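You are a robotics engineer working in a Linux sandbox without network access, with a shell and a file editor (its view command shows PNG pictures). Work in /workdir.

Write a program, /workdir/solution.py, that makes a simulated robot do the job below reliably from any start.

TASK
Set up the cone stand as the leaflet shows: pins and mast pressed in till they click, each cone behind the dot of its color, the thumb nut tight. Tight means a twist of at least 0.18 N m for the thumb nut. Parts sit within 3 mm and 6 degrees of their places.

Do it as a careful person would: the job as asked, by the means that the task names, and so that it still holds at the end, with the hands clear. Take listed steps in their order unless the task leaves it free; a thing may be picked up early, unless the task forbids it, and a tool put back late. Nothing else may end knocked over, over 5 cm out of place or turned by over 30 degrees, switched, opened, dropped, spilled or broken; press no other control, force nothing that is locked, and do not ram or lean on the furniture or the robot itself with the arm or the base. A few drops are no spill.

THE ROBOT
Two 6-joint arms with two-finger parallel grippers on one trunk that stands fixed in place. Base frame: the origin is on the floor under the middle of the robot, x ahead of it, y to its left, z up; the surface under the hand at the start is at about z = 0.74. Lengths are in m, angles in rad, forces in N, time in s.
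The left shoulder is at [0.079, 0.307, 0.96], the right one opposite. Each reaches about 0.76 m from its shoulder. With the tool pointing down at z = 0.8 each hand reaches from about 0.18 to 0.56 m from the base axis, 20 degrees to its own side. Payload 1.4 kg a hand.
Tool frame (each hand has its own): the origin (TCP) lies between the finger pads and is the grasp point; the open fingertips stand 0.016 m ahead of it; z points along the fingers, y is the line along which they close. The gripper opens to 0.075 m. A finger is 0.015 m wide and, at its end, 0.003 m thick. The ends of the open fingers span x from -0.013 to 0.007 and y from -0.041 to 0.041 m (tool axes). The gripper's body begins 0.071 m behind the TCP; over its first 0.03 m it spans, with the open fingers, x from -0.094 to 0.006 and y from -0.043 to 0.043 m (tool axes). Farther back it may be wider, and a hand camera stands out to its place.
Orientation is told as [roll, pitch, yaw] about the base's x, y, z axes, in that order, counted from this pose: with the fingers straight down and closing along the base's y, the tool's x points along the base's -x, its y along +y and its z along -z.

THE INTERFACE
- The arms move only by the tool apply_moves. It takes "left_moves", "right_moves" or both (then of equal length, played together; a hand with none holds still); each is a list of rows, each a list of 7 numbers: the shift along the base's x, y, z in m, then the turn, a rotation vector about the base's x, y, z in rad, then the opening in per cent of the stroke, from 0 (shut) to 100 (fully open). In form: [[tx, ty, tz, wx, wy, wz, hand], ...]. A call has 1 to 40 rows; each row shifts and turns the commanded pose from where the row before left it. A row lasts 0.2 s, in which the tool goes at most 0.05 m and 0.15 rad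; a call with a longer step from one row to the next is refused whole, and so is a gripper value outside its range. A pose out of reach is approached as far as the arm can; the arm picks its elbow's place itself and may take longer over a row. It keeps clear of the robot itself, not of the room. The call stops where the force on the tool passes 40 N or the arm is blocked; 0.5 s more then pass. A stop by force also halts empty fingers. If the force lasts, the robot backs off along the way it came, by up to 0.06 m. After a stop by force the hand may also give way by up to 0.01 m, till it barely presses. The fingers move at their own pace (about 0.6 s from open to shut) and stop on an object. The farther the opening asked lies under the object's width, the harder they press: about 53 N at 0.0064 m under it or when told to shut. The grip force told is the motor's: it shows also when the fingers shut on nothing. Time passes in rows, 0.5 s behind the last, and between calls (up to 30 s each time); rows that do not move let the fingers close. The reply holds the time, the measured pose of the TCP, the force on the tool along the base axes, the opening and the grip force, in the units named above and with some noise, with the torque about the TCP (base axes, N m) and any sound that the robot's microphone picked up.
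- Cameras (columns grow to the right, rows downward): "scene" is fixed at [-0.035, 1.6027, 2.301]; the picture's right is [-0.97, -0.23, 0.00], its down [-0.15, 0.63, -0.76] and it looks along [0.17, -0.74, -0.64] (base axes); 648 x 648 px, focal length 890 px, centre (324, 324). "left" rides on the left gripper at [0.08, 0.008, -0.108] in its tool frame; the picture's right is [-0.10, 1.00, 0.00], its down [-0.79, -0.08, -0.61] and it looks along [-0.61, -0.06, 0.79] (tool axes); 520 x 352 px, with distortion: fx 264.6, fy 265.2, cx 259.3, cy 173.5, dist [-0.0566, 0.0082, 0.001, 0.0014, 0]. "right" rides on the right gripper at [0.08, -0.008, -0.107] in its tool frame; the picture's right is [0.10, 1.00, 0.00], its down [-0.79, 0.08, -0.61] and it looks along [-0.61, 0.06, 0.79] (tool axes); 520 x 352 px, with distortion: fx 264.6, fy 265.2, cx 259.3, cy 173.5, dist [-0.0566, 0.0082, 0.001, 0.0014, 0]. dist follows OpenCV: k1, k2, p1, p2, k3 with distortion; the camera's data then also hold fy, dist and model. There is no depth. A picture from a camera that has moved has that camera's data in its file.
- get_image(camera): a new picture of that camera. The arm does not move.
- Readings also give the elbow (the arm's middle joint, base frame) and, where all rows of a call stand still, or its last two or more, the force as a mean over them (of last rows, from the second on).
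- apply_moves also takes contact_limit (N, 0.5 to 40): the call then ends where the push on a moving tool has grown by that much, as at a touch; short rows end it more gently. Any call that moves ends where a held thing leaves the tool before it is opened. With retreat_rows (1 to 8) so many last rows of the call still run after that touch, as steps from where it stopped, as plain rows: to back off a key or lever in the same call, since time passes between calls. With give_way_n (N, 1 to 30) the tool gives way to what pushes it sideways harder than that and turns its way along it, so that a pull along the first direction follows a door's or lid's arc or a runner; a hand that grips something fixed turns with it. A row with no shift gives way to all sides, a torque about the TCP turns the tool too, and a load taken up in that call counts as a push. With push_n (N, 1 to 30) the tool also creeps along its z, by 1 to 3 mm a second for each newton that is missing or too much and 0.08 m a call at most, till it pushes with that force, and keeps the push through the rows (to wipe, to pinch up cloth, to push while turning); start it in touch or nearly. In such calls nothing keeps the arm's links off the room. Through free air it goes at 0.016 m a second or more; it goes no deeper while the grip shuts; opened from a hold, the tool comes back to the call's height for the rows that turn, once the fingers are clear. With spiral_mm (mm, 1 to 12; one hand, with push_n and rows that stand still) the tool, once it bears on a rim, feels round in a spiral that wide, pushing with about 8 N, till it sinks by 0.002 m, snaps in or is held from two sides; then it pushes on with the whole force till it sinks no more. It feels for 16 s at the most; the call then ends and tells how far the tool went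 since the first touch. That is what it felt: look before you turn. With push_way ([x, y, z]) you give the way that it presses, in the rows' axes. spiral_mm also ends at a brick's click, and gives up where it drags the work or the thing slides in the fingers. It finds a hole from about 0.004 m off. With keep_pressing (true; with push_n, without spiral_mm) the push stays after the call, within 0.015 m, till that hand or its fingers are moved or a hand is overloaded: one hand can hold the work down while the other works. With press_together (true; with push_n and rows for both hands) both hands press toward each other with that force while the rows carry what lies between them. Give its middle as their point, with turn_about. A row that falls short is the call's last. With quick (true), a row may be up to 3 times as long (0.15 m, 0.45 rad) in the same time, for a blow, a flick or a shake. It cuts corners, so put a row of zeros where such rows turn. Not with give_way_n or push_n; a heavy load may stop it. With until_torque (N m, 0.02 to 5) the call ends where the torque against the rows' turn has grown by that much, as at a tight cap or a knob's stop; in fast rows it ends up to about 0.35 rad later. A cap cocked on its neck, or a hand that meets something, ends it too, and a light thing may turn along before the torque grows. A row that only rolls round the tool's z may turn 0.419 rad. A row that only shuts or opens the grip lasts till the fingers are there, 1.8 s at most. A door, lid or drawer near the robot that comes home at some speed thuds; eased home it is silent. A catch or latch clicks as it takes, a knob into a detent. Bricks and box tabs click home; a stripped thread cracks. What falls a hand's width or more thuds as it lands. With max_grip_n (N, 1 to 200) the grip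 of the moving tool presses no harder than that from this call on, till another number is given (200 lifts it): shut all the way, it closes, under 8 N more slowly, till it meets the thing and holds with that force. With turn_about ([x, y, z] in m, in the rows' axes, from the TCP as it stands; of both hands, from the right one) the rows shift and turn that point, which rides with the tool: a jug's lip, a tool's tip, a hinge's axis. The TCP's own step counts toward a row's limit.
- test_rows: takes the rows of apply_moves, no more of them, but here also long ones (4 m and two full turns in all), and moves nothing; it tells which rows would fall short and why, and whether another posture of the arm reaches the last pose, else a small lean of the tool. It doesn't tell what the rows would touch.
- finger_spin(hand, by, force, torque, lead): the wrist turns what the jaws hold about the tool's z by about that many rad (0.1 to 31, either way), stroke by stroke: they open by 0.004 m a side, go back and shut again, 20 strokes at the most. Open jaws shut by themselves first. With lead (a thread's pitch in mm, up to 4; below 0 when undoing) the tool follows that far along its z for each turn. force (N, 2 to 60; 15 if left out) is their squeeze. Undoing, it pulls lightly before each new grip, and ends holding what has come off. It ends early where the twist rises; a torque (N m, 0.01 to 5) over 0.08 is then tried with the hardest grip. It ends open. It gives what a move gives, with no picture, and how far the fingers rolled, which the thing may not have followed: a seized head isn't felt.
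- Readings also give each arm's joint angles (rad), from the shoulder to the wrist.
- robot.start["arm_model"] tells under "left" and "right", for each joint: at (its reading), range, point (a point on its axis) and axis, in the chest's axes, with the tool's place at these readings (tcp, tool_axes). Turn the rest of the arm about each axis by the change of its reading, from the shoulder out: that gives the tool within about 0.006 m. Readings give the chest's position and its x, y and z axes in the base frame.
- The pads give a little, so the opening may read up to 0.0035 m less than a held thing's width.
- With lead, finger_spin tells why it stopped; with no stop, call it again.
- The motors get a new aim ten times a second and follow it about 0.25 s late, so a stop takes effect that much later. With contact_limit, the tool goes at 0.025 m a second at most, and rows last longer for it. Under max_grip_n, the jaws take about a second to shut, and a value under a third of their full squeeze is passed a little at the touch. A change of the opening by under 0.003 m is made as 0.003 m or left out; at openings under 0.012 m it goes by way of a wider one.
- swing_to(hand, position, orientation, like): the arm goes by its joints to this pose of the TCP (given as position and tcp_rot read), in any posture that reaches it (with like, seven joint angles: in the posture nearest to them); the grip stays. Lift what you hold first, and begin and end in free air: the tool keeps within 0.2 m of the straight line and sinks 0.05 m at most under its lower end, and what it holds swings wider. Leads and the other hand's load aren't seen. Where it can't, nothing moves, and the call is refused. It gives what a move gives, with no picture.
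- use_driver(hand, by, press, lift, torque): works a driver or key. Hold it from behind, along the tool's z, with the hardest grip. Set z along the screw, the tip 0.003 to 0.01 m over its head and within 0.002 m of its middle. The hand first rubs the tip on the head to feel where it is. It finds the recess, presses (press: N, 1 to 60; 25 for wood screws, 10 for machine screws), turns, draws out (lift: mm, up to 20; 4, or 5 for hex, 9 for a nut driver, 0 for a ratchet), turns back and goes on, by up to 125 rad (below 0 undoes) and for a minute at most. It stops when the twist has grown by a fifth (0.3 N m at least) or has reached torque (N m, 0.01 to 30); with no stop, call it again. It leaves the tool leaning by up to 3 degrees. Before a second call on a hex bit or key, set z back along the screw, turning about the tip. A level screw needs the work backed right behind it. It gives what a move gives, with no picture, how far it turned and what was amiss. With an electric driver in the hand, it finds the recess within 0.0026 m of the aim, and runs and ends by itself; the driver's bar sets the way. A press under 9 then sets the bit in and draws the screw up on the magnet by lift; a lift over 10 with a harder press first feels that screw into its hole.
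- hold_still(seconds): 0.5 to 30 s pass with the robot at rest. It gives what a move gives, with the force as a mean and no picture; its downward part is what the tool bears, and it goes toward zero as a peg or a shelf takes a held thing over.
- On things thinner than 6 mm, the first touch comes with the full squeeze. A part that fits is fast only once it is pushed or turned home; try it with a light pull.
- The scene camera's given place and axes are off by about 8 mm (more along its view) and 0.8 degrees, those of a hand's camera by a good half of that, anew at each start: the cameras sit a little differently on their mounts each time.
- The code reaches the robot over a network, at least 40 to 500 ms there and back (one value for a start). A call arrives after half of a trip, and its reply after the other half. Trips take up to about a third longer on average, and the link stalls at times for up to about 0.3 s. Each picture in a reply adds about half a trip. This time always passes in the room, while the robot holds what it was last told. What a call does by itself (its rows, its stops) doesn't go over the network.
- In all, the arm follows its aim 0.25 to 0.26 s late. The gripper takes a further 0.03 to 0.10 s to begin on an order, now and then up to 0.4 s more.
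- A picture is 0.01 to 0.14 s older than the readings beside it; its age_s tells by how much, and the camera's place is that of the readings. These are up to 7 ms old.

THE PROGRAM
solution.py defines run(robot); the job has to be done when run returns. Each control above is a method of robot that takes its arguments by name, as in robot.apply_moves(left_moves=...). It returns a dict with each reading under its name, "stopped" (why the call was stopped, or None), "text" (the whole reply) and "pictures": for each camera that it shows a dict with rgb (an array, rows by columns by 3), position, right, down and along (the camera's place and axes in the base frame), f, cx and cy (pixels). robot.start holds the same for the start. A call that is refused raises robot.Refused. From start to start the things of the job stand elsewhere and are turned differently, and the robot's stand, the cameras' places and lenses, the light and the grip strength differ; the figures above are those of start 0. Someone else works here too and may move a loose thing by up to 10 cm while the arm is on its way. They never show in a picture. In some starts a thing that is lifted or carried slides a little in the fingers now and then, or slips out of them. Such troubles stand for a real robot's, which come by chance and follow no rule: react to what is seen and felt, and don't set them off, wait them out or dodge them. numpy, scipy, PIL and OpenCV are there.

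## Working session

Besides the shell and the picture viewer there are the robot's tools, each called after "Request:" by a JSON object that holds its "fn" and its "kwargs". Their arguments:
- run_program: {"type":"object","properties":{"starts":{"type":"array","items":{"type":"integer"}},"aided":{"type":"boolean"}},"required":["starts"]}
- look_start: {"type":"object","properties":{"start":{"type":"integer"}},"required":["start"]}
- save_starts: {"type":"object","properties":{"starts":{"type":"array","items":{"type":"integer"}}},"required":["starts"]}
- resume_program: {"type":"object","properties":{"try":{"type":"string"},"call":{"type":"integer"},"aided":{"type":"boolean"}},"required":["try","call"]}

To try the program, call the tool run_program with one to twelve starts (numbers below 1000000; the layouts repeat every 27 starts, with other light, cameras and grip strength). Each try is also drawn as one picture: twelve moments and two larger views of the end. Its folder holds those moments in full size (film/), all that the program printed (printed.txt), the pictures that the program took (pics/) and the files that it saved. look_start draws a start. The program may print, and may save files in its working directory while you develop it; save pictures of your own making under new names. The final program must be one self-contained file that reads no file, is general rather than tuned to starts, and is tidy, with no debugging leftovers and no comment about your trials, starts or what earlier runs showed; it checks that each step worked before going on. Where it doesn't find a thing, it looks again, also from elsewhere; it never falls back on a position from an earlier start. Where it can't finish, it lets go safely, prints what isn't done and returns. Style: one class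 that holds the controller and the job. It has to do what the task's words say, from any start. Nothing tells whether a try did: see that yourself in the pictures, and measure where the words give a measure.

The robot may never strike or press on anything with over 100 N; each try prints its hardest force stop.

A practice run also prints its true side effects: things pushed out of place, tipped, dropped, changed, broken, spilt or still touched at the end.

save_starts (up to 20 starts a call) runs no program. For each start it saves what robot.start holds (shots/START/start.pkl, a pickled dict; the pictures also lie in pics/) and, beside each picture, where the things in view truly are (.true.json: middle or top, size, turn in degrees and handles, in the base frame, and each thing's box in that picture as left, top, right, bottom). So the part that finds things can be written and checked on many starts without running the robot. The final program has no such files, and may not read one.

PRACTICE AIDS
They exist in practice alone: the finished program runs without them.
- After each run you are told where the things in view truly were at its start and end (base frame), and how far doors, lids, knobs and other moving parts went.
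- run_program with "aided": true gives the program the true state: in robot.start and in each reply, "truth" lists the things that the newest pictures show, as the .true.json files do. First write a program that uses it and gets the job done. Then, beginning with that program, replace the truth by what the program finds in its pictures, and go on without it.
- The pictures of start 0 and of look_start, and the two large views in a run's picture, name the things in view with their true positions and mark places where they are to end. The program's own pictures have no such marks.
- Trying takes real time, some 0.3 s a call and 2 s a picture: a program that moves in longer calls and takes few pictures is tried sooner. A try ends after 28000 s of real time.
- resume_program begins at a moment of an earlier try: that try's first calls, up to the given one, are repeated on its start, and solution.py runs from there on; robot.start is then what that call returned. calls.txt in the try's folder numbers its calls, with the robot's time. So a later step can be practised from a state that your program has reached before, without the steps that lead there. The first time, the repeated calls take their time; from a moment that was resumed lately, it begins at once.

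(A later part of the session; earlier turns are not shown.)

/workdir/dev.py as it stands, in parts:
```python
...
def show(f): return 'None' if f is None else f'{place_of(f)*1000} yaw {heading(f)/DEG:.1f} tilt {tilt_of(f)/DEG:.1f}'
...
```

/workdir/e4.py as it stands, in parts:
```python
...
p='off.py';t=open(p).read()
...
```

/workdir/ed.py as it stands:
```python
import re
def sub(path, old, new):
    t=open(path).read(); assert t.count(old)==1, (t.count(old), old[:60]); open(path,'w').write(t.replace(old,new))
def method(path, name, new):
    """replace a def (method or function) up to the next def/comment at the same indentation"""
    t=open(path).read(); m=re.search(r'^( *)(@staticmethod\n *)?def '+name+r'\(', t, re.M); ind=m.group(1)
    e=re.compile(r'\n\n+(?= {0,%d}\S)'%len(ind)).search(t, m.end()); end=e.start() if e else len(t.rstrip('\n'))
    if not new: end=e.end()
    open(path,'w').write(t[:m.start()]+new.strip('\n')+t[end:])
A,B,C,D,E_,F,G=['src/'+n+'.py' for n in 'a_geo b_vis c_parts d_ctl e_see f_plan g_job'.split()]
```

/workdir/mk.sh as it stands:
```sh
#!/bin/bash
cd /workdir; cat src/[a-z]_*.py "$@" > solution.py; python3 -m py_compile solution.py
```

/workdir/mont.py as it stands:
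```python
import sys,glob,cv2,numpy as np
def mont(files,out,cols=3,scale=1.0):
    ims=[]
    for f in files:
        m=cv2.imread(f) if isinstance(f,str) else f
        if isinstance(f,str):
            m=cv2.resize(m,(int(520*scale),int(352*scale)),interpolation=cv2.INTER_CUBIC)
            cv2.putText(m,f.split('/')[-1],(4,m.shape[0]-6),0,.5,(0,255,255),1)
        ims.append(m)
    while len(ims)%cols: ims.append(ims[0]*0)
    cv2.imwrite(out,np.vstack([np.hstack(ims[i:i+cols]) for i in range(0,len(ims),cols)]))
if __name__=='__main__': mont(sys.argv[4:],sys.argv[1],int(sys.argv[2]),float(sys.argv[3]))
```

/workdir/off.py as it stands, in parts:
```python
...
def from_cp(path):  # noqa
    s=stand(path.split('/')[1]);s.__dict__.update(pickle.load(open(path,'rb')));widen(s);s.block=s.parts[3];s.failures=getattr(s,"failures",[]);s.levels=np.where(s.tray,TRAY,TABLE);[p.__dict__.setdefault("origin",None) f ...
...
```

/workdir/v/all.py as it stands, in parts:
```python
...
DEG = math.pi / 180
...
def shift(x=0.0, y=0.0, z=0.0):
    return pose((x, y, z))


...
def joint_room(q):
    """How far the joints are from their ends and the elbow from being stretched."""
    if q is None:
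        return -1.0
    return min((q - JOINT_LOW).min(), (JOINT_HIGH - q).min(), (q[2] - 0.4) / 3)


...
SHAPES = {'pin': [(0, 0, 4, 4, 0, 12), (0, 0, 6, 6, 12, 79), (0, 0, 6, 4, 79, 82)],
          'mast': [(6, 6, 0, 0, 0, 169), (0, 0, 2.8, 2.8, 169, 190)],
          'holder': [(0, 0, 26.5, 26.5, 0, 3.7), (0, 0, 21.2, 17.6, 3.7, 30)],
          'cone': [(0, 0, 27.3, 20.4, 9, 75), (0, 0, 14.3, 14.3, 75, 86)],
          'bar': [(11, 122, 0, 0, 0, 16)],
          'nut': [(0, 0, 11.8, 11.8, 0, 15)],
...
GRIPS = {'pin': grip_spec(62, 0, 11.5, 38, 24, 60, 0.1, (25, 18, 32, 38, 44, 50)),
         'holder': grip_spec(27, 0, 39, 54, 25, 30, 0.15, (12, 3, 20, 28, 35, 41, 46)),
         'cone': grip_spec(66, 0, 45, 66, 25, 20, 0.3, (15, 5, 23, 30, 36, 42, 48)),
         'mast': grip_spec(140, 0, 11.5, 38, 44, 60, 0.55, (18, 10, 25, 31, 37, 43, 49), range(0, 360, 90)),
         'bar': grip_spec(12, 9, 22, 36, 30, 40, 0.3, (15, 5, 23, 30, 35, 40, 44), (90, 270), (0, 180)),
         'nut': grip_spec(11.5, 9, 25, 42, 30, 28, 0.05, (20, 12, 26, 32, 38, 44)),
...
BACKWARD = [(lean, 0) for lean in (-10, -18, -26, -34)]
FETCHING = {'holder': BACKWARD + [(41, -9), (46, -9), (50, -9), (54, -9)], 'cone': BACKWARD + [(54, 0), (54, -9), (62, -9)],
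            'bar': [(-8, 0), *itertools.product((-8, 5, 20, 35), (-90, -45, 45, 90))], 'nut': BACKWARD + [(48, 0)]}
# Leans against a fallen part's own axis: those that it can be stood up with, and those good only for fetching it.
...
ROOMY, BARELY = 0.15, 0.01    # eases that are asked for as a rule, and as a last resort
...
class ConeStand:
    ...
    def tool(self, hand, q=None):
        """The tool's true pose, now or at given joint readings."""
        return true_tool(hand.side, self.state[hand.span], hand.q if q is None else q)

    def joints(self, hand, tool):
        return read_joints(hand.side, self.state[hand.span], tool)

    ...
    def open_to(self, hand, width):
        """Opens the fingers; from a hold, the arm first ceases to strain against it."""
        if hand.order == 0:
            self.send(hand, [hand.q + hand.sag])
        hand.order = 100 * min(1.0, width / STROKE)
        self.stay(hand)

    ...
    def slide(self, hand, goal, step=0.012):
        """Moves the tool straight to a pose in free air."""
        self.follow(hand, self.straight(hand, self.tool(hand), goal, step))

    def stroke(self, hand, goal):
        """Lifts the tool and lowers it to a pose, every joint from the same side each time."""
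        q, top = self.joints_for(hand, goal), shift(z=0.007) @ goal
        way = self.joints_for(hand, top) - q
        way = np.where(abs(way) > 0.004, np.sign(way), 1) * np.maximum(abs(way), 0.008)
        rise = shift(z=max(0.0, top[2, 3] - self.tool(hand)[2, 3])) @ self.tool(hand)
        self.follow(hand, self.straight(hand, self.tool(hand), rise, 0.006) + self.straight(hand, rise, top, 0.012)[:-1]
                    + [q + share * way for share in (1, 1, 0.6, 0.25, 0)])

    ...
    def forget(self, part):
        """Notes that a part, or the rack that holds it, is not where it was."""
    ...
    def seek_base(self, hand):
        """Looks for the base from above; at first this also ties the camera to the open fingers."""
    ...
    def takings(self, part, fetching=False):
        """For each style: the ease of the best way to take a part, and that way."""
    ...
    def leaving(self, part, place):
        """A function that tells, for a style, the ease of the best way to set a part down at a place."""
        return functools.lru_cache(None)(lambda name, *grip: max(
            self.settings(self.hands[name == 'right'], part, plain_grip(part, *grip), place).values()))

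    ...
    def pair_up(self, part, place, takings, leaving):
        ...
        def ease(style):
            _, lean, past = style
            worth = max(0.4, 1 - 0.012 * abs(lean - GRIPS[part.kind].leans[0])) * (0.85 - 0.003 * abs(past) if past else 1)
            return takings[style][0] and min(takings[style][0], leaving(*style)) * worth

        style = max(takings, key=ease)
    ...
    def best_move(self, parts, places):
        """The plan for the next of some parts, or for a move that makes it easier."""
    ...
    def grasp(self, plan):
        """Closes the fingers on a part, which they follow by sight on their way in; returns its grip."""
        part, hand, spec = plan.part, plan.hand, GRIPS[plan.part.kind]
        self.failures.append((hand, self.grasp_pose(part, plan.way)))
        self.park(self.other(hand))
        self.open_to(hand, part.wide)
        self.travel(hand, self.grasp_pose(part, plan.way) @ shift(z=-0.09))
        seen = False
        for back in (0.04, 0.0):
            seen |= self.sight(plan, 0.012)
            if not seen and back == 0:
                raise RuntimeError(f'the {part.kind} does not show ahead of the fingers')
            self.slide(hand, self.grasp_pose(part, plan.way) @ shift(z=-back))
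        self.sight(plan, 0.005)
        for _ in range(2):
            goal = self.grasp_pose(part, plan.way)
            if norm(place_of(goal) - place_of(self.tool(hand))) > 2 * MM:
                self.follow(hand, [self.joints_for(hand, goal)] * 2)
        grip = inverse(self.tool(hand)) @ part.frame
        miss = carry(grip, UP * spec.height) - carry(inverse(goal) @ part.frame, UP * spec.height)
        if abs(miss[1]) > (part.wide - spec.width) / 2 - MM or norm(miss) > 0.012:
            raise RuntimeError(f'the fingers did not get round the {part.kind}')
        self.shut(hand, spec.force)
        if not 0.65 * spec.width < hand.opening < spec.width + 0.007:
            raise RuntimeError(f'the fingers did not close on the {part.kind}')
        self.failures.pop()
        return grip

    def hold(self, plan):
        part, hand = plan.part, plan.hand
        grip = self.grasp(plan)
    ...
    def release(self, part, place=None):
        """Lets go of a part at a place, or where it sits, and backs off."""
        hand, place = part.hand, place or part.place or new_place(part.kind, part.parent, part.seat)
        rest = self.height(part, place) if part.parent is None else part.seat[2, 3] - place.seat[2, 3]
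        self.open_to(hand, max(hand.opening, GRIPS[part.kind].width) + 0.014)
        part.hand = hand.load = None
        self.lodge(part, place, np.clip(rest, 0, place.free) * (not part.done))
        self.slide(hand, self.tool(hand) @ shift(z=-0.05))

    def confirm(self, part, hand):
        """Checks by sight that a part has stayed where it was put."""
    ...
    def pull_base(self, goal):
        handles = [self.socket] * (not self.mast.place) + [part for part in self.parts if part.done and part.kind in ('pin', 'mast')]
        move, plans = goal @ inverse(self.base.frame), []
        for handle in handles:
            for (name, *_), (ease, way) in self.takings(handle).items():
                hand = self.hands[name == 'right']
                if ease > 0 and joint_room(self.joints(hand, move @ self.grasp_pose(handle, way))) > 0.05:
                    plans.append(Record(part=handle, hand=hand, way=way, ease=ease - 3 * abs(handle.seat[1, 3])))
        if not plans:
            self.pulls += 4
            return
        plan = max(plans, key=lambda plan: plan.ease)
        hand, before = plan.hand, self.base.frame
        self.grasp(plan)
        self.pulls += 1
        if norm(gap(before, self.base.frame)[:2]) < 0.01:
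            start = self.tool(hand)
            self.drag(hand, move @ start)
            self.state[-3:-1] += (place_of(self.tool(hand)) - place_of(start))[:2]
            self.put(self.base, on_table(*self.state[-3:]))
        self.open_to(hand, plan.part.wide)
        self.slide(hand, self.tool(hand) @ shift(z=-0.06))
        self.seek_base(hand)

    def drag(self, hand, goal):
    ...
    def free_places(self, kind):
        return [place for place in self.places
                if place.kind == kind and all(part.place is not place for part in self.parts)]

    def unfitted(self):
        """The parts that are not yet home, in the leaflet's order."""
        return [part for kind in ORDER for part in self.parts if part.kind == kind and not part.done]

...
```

```bash
cd /workdir; cat dev.py; grep -n Trouble runs/04[01]_*/printed.txt | cut -c1-160; python3 sm.py '041_*'
```

```text
import pickle, time, traceback, os, sys
np.set_printoptions(precision=1, suppress=True, linewidth=250)
RESUME = {}; STOP = None; LIMIT = 2800; MAX_TROUBLES = 10
class Logged:
    def __init__(s, robot): s.r = robot; s.start = robot.start; s.Refused = robot.Refused; s.n = 0; s.first = 0; s.truth = robot.start.get('truth'); s.t = 0; s.calls = []; s.out = open('log.txt', 'w', buffering=1)
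    def say(s, *a): print(f'[{s.n} t{s.t:.0f}]', *a, file=s.out)
    def __getattr__(s, name):
        def call(**k):
            s.n += 1
            if s.t > LIMIT: raise Stop
            r = getattr(s.r, name)(**k)
            if r.get('truth'): s.truth = r['truth']
            s.t = r.get('time_s', s.t)
            extra = [l for l in r['text'].split('\n') if l and not l.startswith(('time_s', 'left_', 'right_', 'chest', 'stops so far')) and 'joints allow' not in l]
            if extra and name != 'get_image': s.say('   >>', ' | '.join(extra)[:300])
            s.calls.append((s.n, name, {a: b for a, b in r.items() if a.startswith(('left_', 'right_', 'time'))}))
            return r
        return call
def show(f): return 'None' if f is None else f'{place_of(f)*1000} yaw {heading(f)/DEG:.1f} tilt {tilt_of(f)/DEG:.1f}'
KINDS = {'spool pin': 'pin', 'square mast': 'mast', 'cone holder': 'holder', 'thread guide bar': 'bar', 'thumb nut': 'nut'}
class Stop(BaseException): pass
class Dev(ConeStand):
    def __init__(s, robot):
        s.shots = []; s.jpegs = []; s.tag = ''; s.resumed = False; s.troubles = []; s.count = 0; s.bt = None
        if len(robot.start.get('pictures', ())) == 3: super().__init__(Logged(robot))
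        else:
            s.robot = Logged(robot); t = round(robot.start['time_s'], 1)
            path = min(RESUME, key=lambda p: abs(s.load(p)['time'] - t)); s.__dict__.update(s.load(path)); s.robot.n = s.robot.first = s.calls; s.resumed = True
    def load(s, path):
        class U(pickle.Unpickler):
            def find_class(u, m, n): return Part if n == 'Part' else super().find_class(m, n)
        return U(open(path, 'rb')).load()
    def note(s, *a): s.robot.say(*a)
    def state_copy(s): return [dict(kind=p.kind, colour=p.colour, frame=p.frame, seat=p.seat, parent=p.parent and s.parts.index(p.parent), hand=p.hand and p.hand.name, grip=p.grip, hold=p.hold, doubt=p.doubt, done=p.done, place=next((k for k, q in enumerate(s.places) if q is p.place), None)) for p in s.parts]
    def look(s, hand):
        shot = super().look(hand); o = s.other(hand)
        s.shots.append(dict(n=s.robot.n, file=s.robot.n + 1 - s.robot.first, tag=sys._getframe(1).f_code.co_name + ' ' + s.tag, hand=hand.name, q=hand.q, opening=hand.opening, state=s.state.copy(), mount=hand.mount, mounts=[h.mount for h in s.hands], camera=shot.camera,
            tool=s.tool(hand), other=s.tool(o), oq=o.q, oo=o.opening, f=shot.focal, c=shot.centre, lens=shot.lens, truth=s.robot.truth, parts=s.state_copy(), cream=hand.cream))
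        s.jpegs.append(cv2.imencode('.jpg', shot.rgb[..., ::-1], [cv2.IMWRITE_JPEG_QUALITY, 96, cv2.IMWRITE_JPEG_SAMPLING_FACTOR, cv2.IMWRITE_JPEG_SAMPLING_FACTOR_444])[1])
        b = [t for t in s.robot.truth or () if 'stand base' in t['name']]
        if b: s.bt = shift(*b[0]['centre'][:2], TABLE) @ spin((b[0]['yaw'] + 90) * DEG)
        return shot
    def error(s, part):
        if not s.robot.truth or s.bt is None or part.frame is None: return ''
        mid = carry(s.bt @ inverse(s.base.frame) @ part.frame, UP * SHAPES[part.kind][-1][-1] * MM / 2)
        c = [t for t in s.robot.truth if ('cone' if t['name'].endswith('thread cone') else KINDS.get(t['name'])) == part.kind]
        if not c: return ''
        t = min(c, key=lambda t: norm(mid - t['centre']))
        return f"ERR {(mid - t['centre']) * 1000} tilt {tilt_of(part.frame)/DEG:.1f}/{t['tilt']}"
    def survey(s):
        if s.resumed: return
        s.tag = 'survey'; super().survey(); s.note('base', show(s.base.frame), s.colours)
        for p in s.parts: s.note(' ', p.kind, p.colour or '', show(p.frame))
    def persist(s, step, *a):
        if s.places: s.count += 1; s.checkpoint(f'{s.count:02d}_' + (s.unfitted()[0].kind if s.unfitted() else 'end'))
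        if STOP and STOP(s, a): raise Stop
        def logged(*a):
            try: return step(*a)
            except Exception as e:
                s.note('TROUBLE', repr(e), [f'{f.name}:{f.lineno}' for f in traceback.extract_tb(e.__traceback__)][1:]); s.troubles.append(e)
                if len(s.troubles) >= MAX_TROUBLES: raise Stop
                raise
        return super().persist(logged, *a)
    def recover(s):
        s.note('recover'); s.tag = 'recover'
        try: super().recover()
        except Exception as e:
            s.note('TROUBLE', repr(e), [f'{f.name}:{f.lineno}' for f in traceback.extract_tb(e.__traceback__)][1:]); raise
    def grasp(s, plan):
        s.tag = plan.part.kind; w = plan.way
        s.note('GRASP', plan.part.kind, plan.part.colour or '', plan.hand.name, f'az {w.azimuth/DEG:.0f} lean {w.lean/DEG:.0f} follow {w.follow} roll {w.roll/DEG:.0f} past {w.past*1000:.0f} ease {plan.ease:.2f}', show(plan.part.frame))
        g = super().grasp(plan); s.note(f'  shut {plan.hand.opening*1000:.1f}'); return g
    def fit_resting(s, part, shots, reach):
        fit = super().fit_resting(part, shots, reach)
        if s.tag != 'survey' and sys._getframe(1).f_code.co_name != 'confirm':
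            s.note('  fit', sys._getframe(2).f_code.co_name, part.kind, fit and f'{fit.share:.2f} d {(place_of(fit.frame) - place_of(part.frame)) * 1000} z {fit.frame[2,3]*1000:.1f} tilt {tilt_of(fit.frame)/DEG:.1f}')
        return fit
    def deliver(s, part, place):
        s.note('DELIVER', part.kind, place.parent and place.parent.kind, show(place_frame(place))); s.place = place; super().deliver(part, place)
    def scrub(s, part, goal, force):
        super().scrub(part, goal, force); f = s.tool(part.hand) @ part.grip
        s.note(f'  press scrub {force:.1f} at', (place_of(f) - place_of(place_frame(s.place))) * 1000, 'rot', gap(goal @ part.grip, f)[3:] / DEG)
    def measure(s, part, place=None, lookouts=(), most=1):
        super().measure(part, place, lookouts, most)
        if place: s.note('    at', gap(place_frame(s.place), part.frame)[:3] * 1000, s.error(part))
    def press(s, part, goal, forces, wiggle=0.0, quick=False):
        hand = part.hand
        try: return super().press(part, goal, forces, wiggle, quick)
        finally:
            f = s.tool(hand) @ part.grip; g = gap(goal @ part.grip, f)
            s.note(f'  press {max(forces):.0f} w{wiggle:.1f} aim {((goal @ part.grip)[2,3] - place_frame(s.place)[2,3])*1000:.1f} at', (place_of(f) - place_of(place_frame(s.place))) * 1000, 'rot', g[3:] / DEG, 'F', hand.force)
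    def lookouts(s, part, place, seated):
        o = super().lookouts(part, place, seated); w = s.other(part.hand)
        s.note('  lookouts', [(place_of(t @ w.mount) - carry(place_frame(place), UP * place.entry)) * 1000 for t in o[0]], round(o[1], 2)); return o
    def confirm(s, part, hand):
        super().confirm(part, hand); s.note('  placed', part.done, s.error(part))
    def refit(s, part):
        s.note('REFIT', part.kind); s.place = part.place; super().refit(part)
    def softness(s, *a):
        v = super().softness(*a)
        if sys._getframe(1).f_code.co_name == 'press_home': s.note(f'  softness {v*1000:.1f}')
        return v
    def pull_base(s, goal):
        s.note('PULL', show(s.base.frame), '->', show(goal)); super().pull_base(goal); s.note('  base', show(s.base.frame))
    def checkpoint(s, name):
        s.calls = s.robot.n; s.time = s.robot.t
        d = {k: v for k, v in s.__dict__.items() if k not in ('robot', 'shots', 'resumed', 'jpegs')}; samples = [h.sample for h in s.hands]
        for h in s.hands: h.sample = Record(camera=h.sample.camera, hidden=h.sample.hidden, focal=h.sample.focal, centre=h.sample.centre, lens=h.sample.lens)
        open(f'cp_{name}.pkl', 'wb').write(dumps(d)); s.note('checkpoint', name, 'call', s.robot.n, f'cpu {time.process_time():.0f}')
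    def save(s):
        pickle.dump(dict(shots=s.shots, calls=s.robot.calls), open('log.pkl', 'wb'))
        for k in range(0, len(s.jpegs), 200): pickle.dump(s.jpegs[k:k + 200], open(f'jpegs{k // 200}.pkl', 'wb'))
import types
sys.modules['partmod'] = types.ModuleType('partmod'); sys.modules['partmod'].Part = Part; Part.__module__ = 'partmod'
dumps = pickle.dumps
def run(robot):
    s = Dev(robot)
    try: s.run()
    except Stop: pass
    except Exception as e: print('CRASH', repr(e)); s.note('CRASH', traceback.format_exc())
    finally: s.save()
runs/040_start251/printed.txt:1:Trouble: the cone has been moved.
runs/040_start252/printed.txt:1:Trouble: the holder has been moved.
runs/040_start253/printed.txt:1:Trouble: the holder has been moved.
runs/040_start258/printed.txt:1:Trouble: the pin is not where it was.
runs/040_start258/printed.txt:2:Trouble: the holder is not where it was.
runs/040_start258/printed.txt:3:Trouble: a pose is out of the left arm's reach.
runs/041_start260/printed.txt:1:Trouble: the bar has been moved.
runs/041_start260/printed.txt:2:Trouble: the pin is not where it was.
runs/041_start260/printed.txt:3:Trouble: the nut has been moved.
runs/041_start260/printed.txt:4:Trouble: the holder has been moved.
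runs/041_start260/printed.txt:5:Trouble: the holder has been moved.
runs/041_start260/printed.txt:6:Trouble: the stand does not show where it was.
runs/041_start261/printed.txt:1:Trouble: the right arm was stopped (stopped in row 4 (right hand): the held thing left the tool; the commanded pose is now the m
runs/041_start262/printed.txt:1:Trouble: the fingers did not close on the holder.
runs/041_start262/printed.txt:2:Trouble: there is no room to take the holder that way.
runs/041_start262/printed.txt:3:Trouble: there is no room to take the holder that way.
runs/041_start262/printed.txt:4:Trouble: there is no way to take the holder.
runs/041_start262/printed.txt:5:Trouble: the holder does not show in the fingers.
runs/041_start265/printed.txt:1:Trouble: the pin is not where it was.
runs/041_start268/printed.txt:1:Trouble: the fingers did not get round the pin.
runs/041_start269/printed.txt:1:Trouble: the holder has been moved.
runs/041_start270/printed.txt:1:Trouble: a pose is out of the right arm's reach.
== 041_start260
   barR15@65:m0p0 
   !71 t137 (the bar has been moved) [fit_next, bring_base_near, take, hold, grasp, grasp, sight, check_surroundings]
   barR15@84:m3p0>ground holdL12@105:m3p0>ground sockR20@128:m0p0 pinL32@151:m0p0 
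   !160 t286 (the pin is not where it was) [fit_next, take, hold, grasp, grasp, sight]
   pinL32@172:m0p0 
   !175 t314 (the nut has been moved) [fit_next, take, hold, grasp, grasp, sight, check_surroundings]
   pinL32@187:m6p1 pinR18@232:m0p0 pinL25@250:m6p1 pinL25@298:m4p1 pinL25@333:m0p0 
   !337 t582 (the holder has been moved) [fit_next, take, hold, grasp, grasp, sight, check_surroundings]
   pinL25@349:m5p1 holdL28@388:m5p1 holdL12@425:m0p0 
   !429 t743 (the holder has been moved) [fit_next, take, hold, grasp, grasp, sight, check_surroundings]
   holdL12@441:m4p1 holdL12@473:m5p1 holdR28@508:m4p1 coneR15@540:m4p1 coneR15@571:m4p1 coneR15@601:m4p1 coneR15@631:m4p1 mastL37@660:m5p1 barR23@712:m5p1 nutL38@755:m5p1 
   !784 t1322 (the stand does not show where it was) [fit_next, deliver, deliver, insert, measure, measure]
   +nut@792:m4p1w65 end t 1668
== 041_start261
   barR15@65:m3p0>ground holdR12@85:m3p0>ground sockL28@104:m0p0 pinL25@126:m4p1 pinL25@160:m7p3 pinL25@214:m5p1 pinL25@255:m5p1 holdL28@292:m4p1 holdR12@326:m4p1 holdL12@360:m4p1 holdL12@391:m4p1 coneR36@422:m0p0 
   !434 t876 (the right arm was stopped (stopped in row 4 (right hand): the held thing left the tool)) [fit_next, take, slide, follow]
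   +cone@442:m3p1 coneR23@465:m4p1 coneR15@497:m4p1 coneR15@528:m4p1 mastL25@559:m6p2 barL30@611:m5p1 nutL26@650:m5p1w54 end t 1638
== 041_start262
   holdL12@65:m3p0>ground holdR12@86:m3p0>ground sockR41@109:m0p0 pinL32@133:m10p4 pinR18@208:m0p0 pinL25@227:m12p5 pinL25@311:m5p1 pinL25@349:m4p1 holdL12@384:m4p1 holdL12@417:m5p1 holdR12@452:m4p1 holdL50@483:m0p0 
   !495 t873 (the fingers did not close on the holder) [fit_next, take, hold, grasp, grasp]
   holdL46@505:m0p0 
   !508 t902 (there is no room to take the holder that way) [fit_next, take, hold, grasp, grasp, sight]
   holdL50@516:m0p0 
   !521 t928 (there is no room to take the holder that way) [fit_next, take, hold, grasp, grasp, sight]
   
   !529 t944 (there is no way to take the holder) [fit_next, take]
   holdL50@541:m1p0 
   !554 t1001 (the holder does not show in the fingers) [fit_next, take, measure, measure]
   +hold@561:m4p1 coneR23@586:m4p1 coneR15@623:m4p1 coneR15@655:m4p1 coneR23@685:m4p1 mastL37@717:m6p1 mastR18@778:m0p0 barR23@800:m4p1 nutL38@836:m4p1w67 end t 1863
== 041_start263
   holdL12@65:m3p0>ground sockR41@84:m0p0 pinL32@110:m4p1 pinL25@149:m4p1 pinL25@186:m5p1 pinL25@228:m5p1 holdL28@269:m4p1 holdL20@301:m4p1 holdL12@335:m4p1 holdL12@368:m4p1 coneR30@400:m4p1 coneR15@434:m4p1 coneR15@467:m4p1 coneR30@500:m5p1 mastL37@535:m5p1 barR30@582:m5p1 nutL32@624:m5p2w67 end t 1355
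== 041_start264
   holdR12@65:m3p0>ground holdL12@86:m3p0>ground sockL28@110:m0p0 pinL25@130:m4p1 pinL25@163:m5p1 pinL25@208:m4p1 pinL25@243:m5p1 holdR12@280:m5p1 holdL12@317:m4p1 holdL35@352:m5p1 holdL41@386:m5p1 coneR42@427:m5p1 coneR30@465:m4p1 coneR15@497:m4p1 coneR23@528:m4p1 mastL31@558:m6p1 barR15@616:m3p0>ground barL30@637:m6p1 nutL20@684:m5p1 nutL32@718:m0p0w54 end t 1700
== 041_start265
   pinL25@65:m0p0 
   !72 t131 (the pin is not where it was) [fit_next, take, hold, grasp, grasp, sight]
   pinL25@84:m4p1 pinL25@118:m4p1 pinL25@151:m4p1 pinR25@187:m4p1 holdL12@220:m4p1 holdL12@253:m4p1 holdR12@285:m5p1 holdL-10@322:m3p0>ground holdL20@343:m4p1 coneR15@373:m4p1 coneR15@406:m4p1 coneR15@437:m4p1 coneR15@470:m4p1 mastL37@502:m4p1 barR15@542:m5p1 nutL32@582:m5p1 nutR26@616:m0p0w52 end t 1288
== 041_start266
   sockL35@65:m0p0 pinL25@87:m7p3 pinL25@144:m6p1 pinL25@191:m4p1 pinL25@227:m4p1 holdL12@266:m4p1 holdL12@297:m4p1 holdL35@331:m5p1 holdL12@368:m4p1 coneR30@398:m4p1 coneR23@432:m4p1 coneR15@465:m4p1 coneR15@498:m5p1 mastL31@532:m6p1 barR30@589:m6p1 nutL26@637:m6p2w66 end t 1389
== 041_start267
   pinL25@65:m4p1 pinL25@99:m6p2 pinL25@145:m4p1 pinL25@178:m5p1 holdL12@221:m4p1 holdL12@252:m5p1 holdL12@287:m4p1 holdR12@320:m4p1 coneR23@353:m4p1 coneR15@388:m4p1 coneR15@417:m4p1 coneR15@447:m4p1 mastL31@478:m4p1 barR30@518:m5p1 nutL32@560:m4p1w67 end t 1297
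== 041_start268
   holdR12@65:m3p0>ground holdL12@86:m3p0>ground sockR20@109:m0p0 pinL25@132:m5p1 pinL25@172:m5p1 pinL25@210:m5p1 pinR32@250:m0p0 
   !261 t441 (the fingers did not get round the pin) [fit_next, take, hold, grasp, grasp]
   pinL38@270:m4p1 holdL35@300:m4p1 holdL12@335:m5p1 holdL3@370:m5p1 holdR12@406:m4p1 coneR15@438:m5p1 coneR15@472:m4p1 coneR15@502:m5p1 coneR15@537:m4p1 mastL43@570:m6p2 barR23@625:m5p1 nutL38@667:m6p1w67 end t 1453
== 041_start269
   pinL25@65:m4p1 pinL25@97:m6p1 pinL25@141:m5p1 pinL25@183:m5p1 holdL3@224:m5p1 holdL12@258:m0p0 
   !264 t514 (the holder has been moved) [fit_next, take, hold, grasp, grasp, sight, check_surroundings]
   holdL12@277:m4p1 holdR3@308:m4p1 holdL-26@339:m3p0>ground holdR12@361:m4p1 coneR23@394:m4p1 coneR15@425:m4p1 coneR15@456:m4p1 coneR15@486:m5p1 mastL31@522:m5p1 mastR18@572:m0p0 barR20@594:m3p0>ground barL40@616:m6p1 nutL32@668:m6p1w67 end t 1620
== 041_start270
   holdL12@65:m3p0>ground sockR10@84:m0p0 pinL32@106:m5p1 pinL25@145:m7p1 pinL25@200:m4p1 pinL25@235:m4p1 holdL12@270:m4p1 holdL12@301:m4p1 holdR20@333:m4p1 holdR12@367:m4p1 coneR15@398:m4p1 coneR15@429:m4p1 coneR15@460:m4p1 coneR15@489:m4p1 mastL37@518:m4p1 barR15@556:m5p1 
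   !593 t1004 ("a pose is out of the right arms reach") [fit_next, deliver, deliver, finish, release, slide, straight, joints_for]
   nutL38@603:m5p1w68 end t 1356
== 041_start271
   sockR20@65:m0p0 pinL32@90:m6p1 pinL25@137:m5p1 pinL25@178:m6p2 pinR32@227:m5p1 holdL41@266:m5p1 holdL20@306:m4p1 holdL12@339:m5p1 holdR3@374:m5p1 coneR30@409:m4p1 coneR15@440:m4p1 coneR15@473:m4p1 coneR15@504:m4p1 mastL43@537:m9p2 mastR10@612:m0p0 barR23@630:m5p1 nutL38@669:m4p1 nutR20@702:m0p0w53 end t 1433
```

```bash
cd /workdir; cat src/a_geo.py
```

```text
"""Sets up the cone stand: pins, holders, cones, mast, guide bar and thumb nut.

The arms' readings are off by millimetres and degrees, so the hand cameras do the measuring.
Each camera is first tied to its fingers, then both arms are calibrated on the stand's base, and
every part is found by fitting its outline to the edges in a picture.  Poses are 4 x 4 matrices.
"""
import copy
import functools
import itertools
import math
import re
from types import SimpleNamespace as Record

import cv2
import numpy as np
from scipy.linalg import block_diag
from scipy.ndimage import distance_transform_edt
from scipy.spatial.transform import Rotation

MM = 0.001
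DEG = math.pi / 180
UP = np.array([0.0, 0.0, 1.0])
TABLE, TRAY, RIM = 0.74, 0.748, 0.755   # heights of the table, a tray's floor and its rim

# ------------------------------------------------------------------------------------ poses


def turn(vector):
    """Rotation matrix of a rotation vector."""
    return cv2.Rodrigues(np.asarray(vector, float))[0]


def turn_of(matrix):
    """Rotation vector of a rotation matrix."""
    return Rotation.from_matrix(matrix[:3, :3]).as_rotvec()


def pose(position=(0, 0, 0), rotation=np.eye(3)):
    result = np.eye(4)
    result[:3, :3], result[:3, 3] = rotation, position
    return result


def shift(x=0.0, y=0.0, z=0.0):
    return pose((x, y, z))


def spin(angle):
    return pose(rotation=turn(UP * angle))


def about_x(angle):
    return pose(rotation=turn((angle, 0, 0)))


def about_y(angle):
    return pose(rotation=turn((0, angle, 0)))


def on_table(x, y, yaw):
    return shift(x, y, TABLE) @ spin(yaw)


def nudge(step):
    """Pose of a six-vector: a shift and a rotation vector."""
    return pose(step[:3], turn(step[3:]))


def gap(start, end):
    """The six-vector that leads from one pose to another, in the first one's axes."""
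    between = inverse(start) @ end
    return np.r_[between[:3, 3], turn_of(between)]


def inverse(frame):
    return pose(-frame[:3, 3] @ frame[:3, :3], frame[:3, :3].T)


def carry(frame, points):
    return np.asarray(points) @ frame[:3, :3].T + frame[:3, 3]


def place_of(frame):
    return frame[:3, 3]


def heading(frame):
    return math.atan2(frame[1, 0], frame[0, 0])


def tilt_of(frame):
    return math.acos(min(1.0, frame[2, 2]))


def lies(frame):
    """Whether a pose is that of a thing on its side."""
    return tilt_of(frame) > 50 * DEG


def wrap(angle, period=2 * math.pi):
    return (angle + period / 2) % period - period / 2


def norm(vectors):
    return np.linalg.norm(vectors, axis=-1)


def unit(vectors):
    return vectors / (norm(vectors)[..., None] + 1e-12)


def skew(v):
    return np.array([[0, -v[2], v[1]], [v[2], 0, -v[0]], [-v[1], v[0], 0]])


def transport(frame):
    """Matrix that turns a six-vector in a frame's axes into one in its parent's axes."""
    rotation = frame[:3, :3]
    return np.block([[rotation, skew(frame[:3, 3]) @ rotation], [np.zeros((3, 3)), rotation]])


def spread(*sigmas):
    return np.diag(np.square(sigmas))


FINGERS_DOWN = np.diag([-1.0, 1.0, -1.0])


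def hand_pose(position, yaw, lean):
    """Tool pose that faces along yaw, with the fingers leaning forward from straight down."""
    return pose(position, turn(UP * yaw) @ turn([0, -lean, 0]) @ FINGERS_DOWN)


# -------------------------------------------------------------------------------------- arm

SHOULDER_OUT, UPPER_ARM, FOREARM, WRIST = 0.02, 0.264, (0.245, 0.06), 0.074
WRIST_TO_TOOL = np.array([0.044, 0.0, 0.1663])
TOOL_AXES = np.array([[0, 0, 1.0], [0, 1, 0], [-1, 0, 0]])
JOINT_LOW = np.array([-2.0, -1.535, 0.035, -1.535, 0.035, -2.059])
JOINT_HIGH = np.array([2.0, 2.059, 3.054, 1.535, 3.106, 2.059])
JOINT_LAG = np.array([6, 13, 10, 10, 10, 8]) * 1e-3   # how far friction keeps each joint behind
JOINT_STIFFNESS = np.array([80, 80, 80, 10, 10, 10.0])
# An arm's errors, and how large they may be: the joints' offsets, three joints' sag under the arm's
# weight, the tool's six-vector and the shoulder's shift.
ARM_ERRORS = np.r_[15, 20, 12, 50, 40, 50, 3, 3, 3, 2, 1, 3, 8, 4, 12, 30, 30, 30] * 1e-3


def shoulder(side):
    """Where the first joint's axis is; side is 1 for the right arm and -1 for the left."""
    return np.array([0.06, -0.3 * side, 0.96])


def rest_pose(side):
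    return hand_pose((0.24, -0.45 * side, 1.03), -0.6 * side, 20 * DEG)


def forward(side, q):
    """Tool pose, joint places and joint axes for six joint angles."""
    first = turn((0, 0, side * q[0]))
    upper = first @ turn((0, q[1], 0))
    fore = upper @ turn((0, q[2] - math.pi / 2, 0))
    wrist = fore @ turn((0, q[3], 0))
    swung = wrist @ turn((0, 0, side * (math.pi / 2 - q[4])))
    tool = swung @ turn((side * q[5], 0, 0)) @ TOOL_AXES
    places = np.cumsum([shoulder(side), SHOULDER_OUT * first[:, 0], UPPER_ARM * upper[:, 2],
                        fore @ (FOREARM[0], 0, FOREARM[1]), WRIST * wrist[:, 0], 0 * UP], axis=0)
    axes = np.array([side * UP, *[first[:, 1]] * 3, -side * wrist[:, 2], side * swung[:, 0]])
    return pose(places[5] + tool @ WRIST_TO_TOOL, tool), places, axes


def backward(side, tool):
    """Joint angles for a tool pose, or None if it is too far."""
    wrist = carry(tool, -WRIST_TO_TOOL) - shoulder(side)
    swing = math.atan2(wrist[1], wrist[0])
    m = turn((0, 0, -swing)) @ tool[:3, :3] @ TOOL_AXES.T
    pitch = math.atan2(-m[2, 0], m[0, 0])
    out = math.hypot(wrist[0], wrist[1]) - SHOULDER_OUT - WRIST * math.cos(pitch)
    up = wrist[2] + WRIST * math.sin(pitch)
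    fore = math.hypot(*FOREARM)
    cosine = (out * out + up * up - UPPER_ARM ** 2 - fore ** 2) / (2 * UPPER_ARM * fore)
    if abs(cosine) > 1:
        return None
    bend = math.acos(cosine)
    q2 = math.atan2(out, up) - math.atan2(fore * math.sin(bend), UPPER_ARM + fore * cosine)
    q3 = bend + math.atan2(FOREARM[1], FOREARM[0])
    return np.array([side * swing, q2, q3, pitch - q2 - q3 + math.pi / 2,
                     math.pi / 2 - side * math.asin(max(-1.0, min(1.0, m[1, 0]))),
                     side * math.atan2(-m[1, 2], m[1, 1])])


def joint_room(q):
    """How far the joints are from their ends and the elbow from being stretched."""
    if q is None:
        return -1.0
    return min((q - JOINT_LOW).min(), (JOINT_HIGH - q).min(), (q[2] - 0.4) / 3)


def lead_for(side, q, point, force):
    """How far the command must lead the soft joints for them to put a force on a point."""
    _, places, axes = forward(side, q)
    return (np.cross(point - places, force) * axes).sum(1) / JOINT_STIFFNESS


def weight_torques(q):
    """Rough torque of the arm's own weight on the shoulder, elbow and wrist."""
    fore = q[1] + q[2] - math.pi / 2
    wrist = 1.6 * math.cos(fore + q[3])
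    elbow = wrist + 4.5 * math.cos(fore - 0.24)
    return np.array([elbow + 7.6 * math.sin(q[1]), elbow, wrist])


def joint_errors(errors, q):
    """True minus read joint angles."""
    return errors[:6] + np.r_[0, errors[6:9] * weight_torques(q), 0, 0]


def true_tool(side, errors, q):
    return pose(errors[15:]) @ forward(side, q + joint_errors(errors, q))[0] @ nudge(errors[9:15])


def arm_doubt(side):
    """The covariance of an arm's errors, given that straight ahead they move the TCP by little."""
    tool = hand_pose(shoulder(side) + (0.3, 0, -0.08), 0, 0)
    q = backward(side, tool)
    slopes = np.array([place_of(true_tool(side, 1e-5 * axis, q) - tool) for axis in np.eye(18)]) / 1e-5
    return np.linalg.inv(spread(*1 / ARM_ERRORS) + slopes @ slopes.T / (3 * MM) ** 2)


def read_joints(side, errors, tool):
    """The joint readings at which the tool truly has this pose, or None."""
    true = backward(side, pose(-errors[15:]) @ tool @ inverse(nudge(errors[9:15])))
    if true is None:
        return None
    return true - joint_errors(errors, true - errors[:6])


# -------------------------------------------------------------------------------- clearance

FINGER_BALLS = 24


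@functools.lru_cache(64)
def hand_balls(opening):
    """Balls (x, y, z, radius) in the tool frame that fill the fingers, gripper and camera."""
    finger = [(4, 1.5, 13, 3), (-4, 1.5, 13, 3), (3, 3, 0, 4), (-12, 3, 0, 4), (2, 5, -15, 6),
              (-25, 5, -15, 6), (-2, 9, -35, 10), (-22, 9, -35, 10), (-40, 7, -35, 8),
              (-6, 14, -58, 15), (-32, 14, -58, 15), (-58, 12, -58, 14)]
    balls = [(x, s * (y + opening / MM / 2), z, r) for x, y, z, r in finger for s in (-1, 1)]
    balls += [(x, y, -85, 20) for x in (-12, -44, -76) for y in (-28, 0, 28)]
    balls += [(-44, 0, -125, 35), (-44, 0, -165, 38), (-95, 0, -165, 35)]
    balls += [(x, 0, -118, 9) for x in (0, 20, 40, 60)] + [(88, 0, -118, 19)]
    return np.array(balls) * MM


def block(frame, half_x, half_y, radius, low, high):
    """An upright obstacle with a rounded rectangle as its footprint."""
    return [*frame[:2, 3], heading(frame), half_x, half_y, radius, low, high]


def floor(height):
    return block(shift(0.6), 0.45, 1.2, 0.0, 0.6, height)


def clearance(balls, blocks):
    """Least distance from any of the balls to any of the blocks."""
    x, y, yaw, half_x, half_y, radius, low, high = np.asarray(blocks).T
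    dx, dy, z = balls[:, :1] - x, balls[:, 1:2] - y, balls[:, 2:3]
    along = np.maximum(abs(dx * np.cos(yaw) + dy * np.sin(yaw)) - half_x, 0)
    across = np.maximum(abs(dy * np.cos(yaw) - dx * np.sin(yaw)) - half_y, 0)
    beside, above = np.hypot(along, across) - radius, np.maximum(low - z, z - high)
    outside = np.hypot(np.maximum(beside, 0), np.maximum(above, 0))
    return (outside + np.minimum(np.maximum(beside, above), 0) - balls[:, 3:]).min()


def apart(balls, others):
    """Least distance between two sets of balls."""
    return (norm(balls[:, None, :3] - others[:, :3]) - balls[:, 3:] - others[:, 3]).min()


def limb_balls(side, q):
    """Balls along the forearm and the hand, as wide as the robot keeps its arms apart."""
    flange, places, _ = forward(side, q)
    line = [*np.linspace(places[2], places[3], 7), *np.linspace(places[4], carry(flange, (-0.044, 0, -0.09)), 4)]
    return np.c_[line, np.full(len(line), 0.075)]
```

```bash
cd /workdir; cat > e35.py <<'EOF'
from ed import *
sub(C, """FETCHING = {'holder': BACKWARD + [(41, -9), (46, -9), (50, -9), (54, -9)], 'cone': BACKWARD + [(54, 0), (54, -9), (62, -9)],
""", """FETCHING = {'holder': BACKWARD + [(50, 0), (54, 0), (50, -5), (54, -5), (46, -9), (50, -9), (54, -9)],
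            'cone': BACKWARD + [(54, 0), (54, -9), (62, -9)],
""")
sub(F, """            worth = max(0.4, 1 - 0.012 * abs(lean - GRIPS[part.kind].leans[0])) * (0.85 - 0.003 * abs(past) if past else 1)
            return takings[style][0] and min(takings[style][0], leaving(*style)) * worth
""", """            upright = max(0.4, 1 - 0.012 * abs(lean - GRIPS[part.kind].leans[0]))
            central = 0.85 - abs(past) / (18 + 2.5 * SHAPES[part.kind][0][1]) if past else 1
            return takings[style][0] and min(takings[style][0], leaving(*style)) * upright * central
""")
sub(G, """        if not 0.65 * spec.width < hand.opening < spec.width + 0.007:
            raise RuntimeError(f'the fingers did not close on the {part.kind}')
""", """        if not 0.65 * spec.width < hand.opening < spec.width + 0.007:
            self.open_to(hand, max(part.wide, hand.opening + 0.01))
            self.back_off(hand)
            if part.parent is None:
                self.forget(part)
            raise RuntimeError(f'the fingers did not close on the {part.kind}')
""")
sub(G, """        self.slide(hand, self.tool(hand) @ shift(z=-0.05))

""", """        self.back_off(hand)

""")
sub(G, """        self.slide(hand, self.tool(hand) @ shift(z=-0.06))
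        self.seek_base(hand)
""", """        self.back_off(hand, 0.06)
        self.seek_base(hand)
""")
sub(D, """    def stroke(self, hand, goal):
""", """    def back_off(self, hand, most=0.05):
        \"\"\"Draws the fingers back along their own line, less far where the joints would not allow it.\"\"\"
        ways = [self.tool(hand) @ shift(z=-share * most) for share in (1, 0.8, 0.6, 0.4)]
        self.slide(hand, next((way for way in ways if joint_room(self.joints(hand, way)) > -0.02), ways[-1]))

    def stroke(self, hand, goal):
""")
EOF
python3 e35.py && ./mk.sh dev.py && cat off.py | head -60; cat > t71.py <<'EOF'
from off import *
for cp in sys.argv[1:]:
    s=from_cp(cp)
    parts=[p for p in s.unfitted() if p.kind==s.unfitted()[0].kind]
    for s.least in (ROOMY,BARELY):
        plan=s.best_move(parts,s.free_places(parts[0].kind))
        if plan.ease>0:break
    w=plan.way
    print(cp,s.least,plan.part.kind,plan.hand.name,w and f'az {w.azimuth/DEG:.0f} lean {w.lean/DEG:.0f} roll {w.roll/DEG:.0f} past {w.past*1000:.0f} ease {plan.ease:.2f}',show(plan.part.frame))
EOF
python3 t71.py runs/041_start262/cp_09_holder.pkl runs/040_start258/cp_10_holder.pkl runs/040_start256/cp_08_holder.pkl
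```

```text
import pickle,json,glob,sys,time,__main__
import os;_src=''.join(open(f).read() for f in sorted(glob.glob('/workdir/src/[a-z]_*.py')));open(f'/workdir/v/all{os.getpid()}','w').write(_src);os.replace(f'/workdir/v/all{os.getpid()}','/workdir/v/all.py');exec(compile(_src,'/workdir/v/all.py','exec'))
from shots import load
from mont import mont
np.set_printoptions(precision=1, suppress=True, linewidth=170)
def show(f): return f'{place_of(f)*1000} yaw {heading(f)/DEG:.1f} tilt {tilt_of(f)/DEG:.1f}'
def wide(x): return x.copy() if len(x)==39 else np.r_[x[:15],0,0,0,x[15:30],0,0,0,x[30:]]
def widen(s):
    if len(s.state)==33:
        s.state=wide(s.state);k=np.r_[0:15,18:33,36:39];d=np.eye(39)*1e-12;d[np.ix_(k,k)]=s.doubt;s.doubt=d
        for i,h in enumerate(s.hands): h.span=slice(18*i,18*i+18)
def stand(run):
    class R: start=pickle.load(open(f'shots/{int(run.split("start")[1])%27}/start.pkl','rb'))
    return ConeStand(R)
def toshot(s,r,keep=False):
    h=s.hands[r['hand']=='right']
    if not keep: s.state=wide(r['state']); h.mount=r['mount']
    h.q=r['q'];h.opening=r['opening']
    sh=make_shot(dict(rgb=r['rgb'],f=r['f'][0],fy=r['f'][1],cx=r['c'][0],cy=r['c'][1],dist=r['lens']),np.eye(4));sh.hand=h;sh.q=r['q'];sh.opening=r['opening'];o=s.other(h);oq=r.get('oq');oq=s.joints(o,r['other']) if oq is None else oq;o.q=oq;o.opening=r.get('oo',.075);sh.other=(o,oq,o.opening);s.mark_gripper(sh);sh.rec=r
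    return sh
def draw(sh,items,sc=2,crop=None,hidden=None):
    m=cv2.resize(sh.rgb[...,::-1].copy(),None,fx=sc,fy=sc,interpolation=cv2.INTER_CUBIC)
    for frame,outline,col in items:
        _,px,_,_=trace(sh,frame,outline)
        for p,v in zip(px,in_view(sh,px,hidden)):
            if v: cv2.circle(m,tuple(np.int32((p+.5)*sc-.5+.5)),1,col,-1) if sc>2.5 else m.__setitem__((int((p[1]+.5)*sc),int((p[0]+.5)*sc)),col)
    if crop is not None:
        u,v,r=crop;M=np.float32([[1,0,-(u-r)*sc],[0,1,-(v-r)*sc]]).round();m=cv2.warpAffine(m,M,(int(2*r*sc),int(2*r*sc)))
    return m
KINDS = {'spool pin': 'pin', 'square mast': 'mast', 'cone holder': 'holder', 'thread guide bar': 'bar', 'thumb nut': 'nut'}
def tparts(truth):
    out=[]
    for t in truth or ():
        kind='cone' if t['name'].endswith('thread cone') else KINDS.get(t['name'])
        if kind:
            p=Part(kind,t['name'].split()[0] if kind=='cone' else None);p.frame=shift(*t['centre'])@spin((t['yaw']+90)*DEG)@shift(z=-t['size'][2]/2);p.tilt=t['tilt'];out.append(p)
    return out
def residuals(sh,frame,outline,hidden=None,reach=3):
    pts,px,n,sd=trace(sh,frame,outline);o,c=find_edges(sh,px,n,sd,reach);v=in_view(sh,px,hidden)&(c>.08)
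    d=carry(inverse(sh.camera),pts)[:,2]
    return carry(inverse(frame),pts)[v]*1000,(o*d/265*1000)[v],(n)[v]
import os
def survey_runs(): return [r for r in sorted(os.listdir('runs')) if r[:3] in('017','018','019') and os.path.getsize(f'runs/{r}/log.pkl')>3e6]
def load_survey(run,tags=('first','high','survey')):
    s=stand(run);L=load(run)['shots'];last=[r for r in L if r['tag']=='low'][0]
    s.state=wide(last['state']);s.colours=['yellow','green','red','blue'];s.put(s.base,on_table(*s.state[-3:]))
    for r in L: s.hands[r['hand']=='right'].mount=r['mount']
    shots=[toshot(s,r,True) for r in L if r['tag'] in tags]
    for h in s.hands: h.cream=np.median([np.median(sample(sh.smooth,px)[in_view(sh,px)],0) for sh in shots if sh.hand is h for px in[project(sh,carry(s.base.frame,PLAIN))] if in_view(sh,px).sum()>8],0)
    T={}
    for r in L:
        for t in r['truth']: T[t['name'],tuple(np.round(t['centre'][:2],2))]=t
    b=[t for t in T.values() if 'stand base' in t['name']][0]
    G=s.base.frame@inverse(shift(*b['centre'][:2],TABLE)@spin((b['yaw']+90)*DEG))
    P=tparts(T.values())
    for p in P: p.frame=G@p.frame
    return s,shots,P
def true_things(k):
    T={}
    for c in('scene','left','right'):
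runs/041_start262/cp_09_holder.pkl 0.15 holder left az 75 lean 50 roll 0 past 0 ease 0.35 [695.9  40.7 741.9] yaw -90.1 tilt 0.7
runs/040_start258/cp_10_holder.pkl 0.15 holder left az 105 lean 54 roll 0 past 0 ease 0.17 [729.3 249.9 743.2] yaw -89.9 tilt 1.1
runs/040_start256/cp_08_holder.pkl 0.15 holder left az 135 lean 54 roll 0 past 0 ease 0.15 [665.6 273.5 743.3] yaw -90.3 tilt 9.3
```

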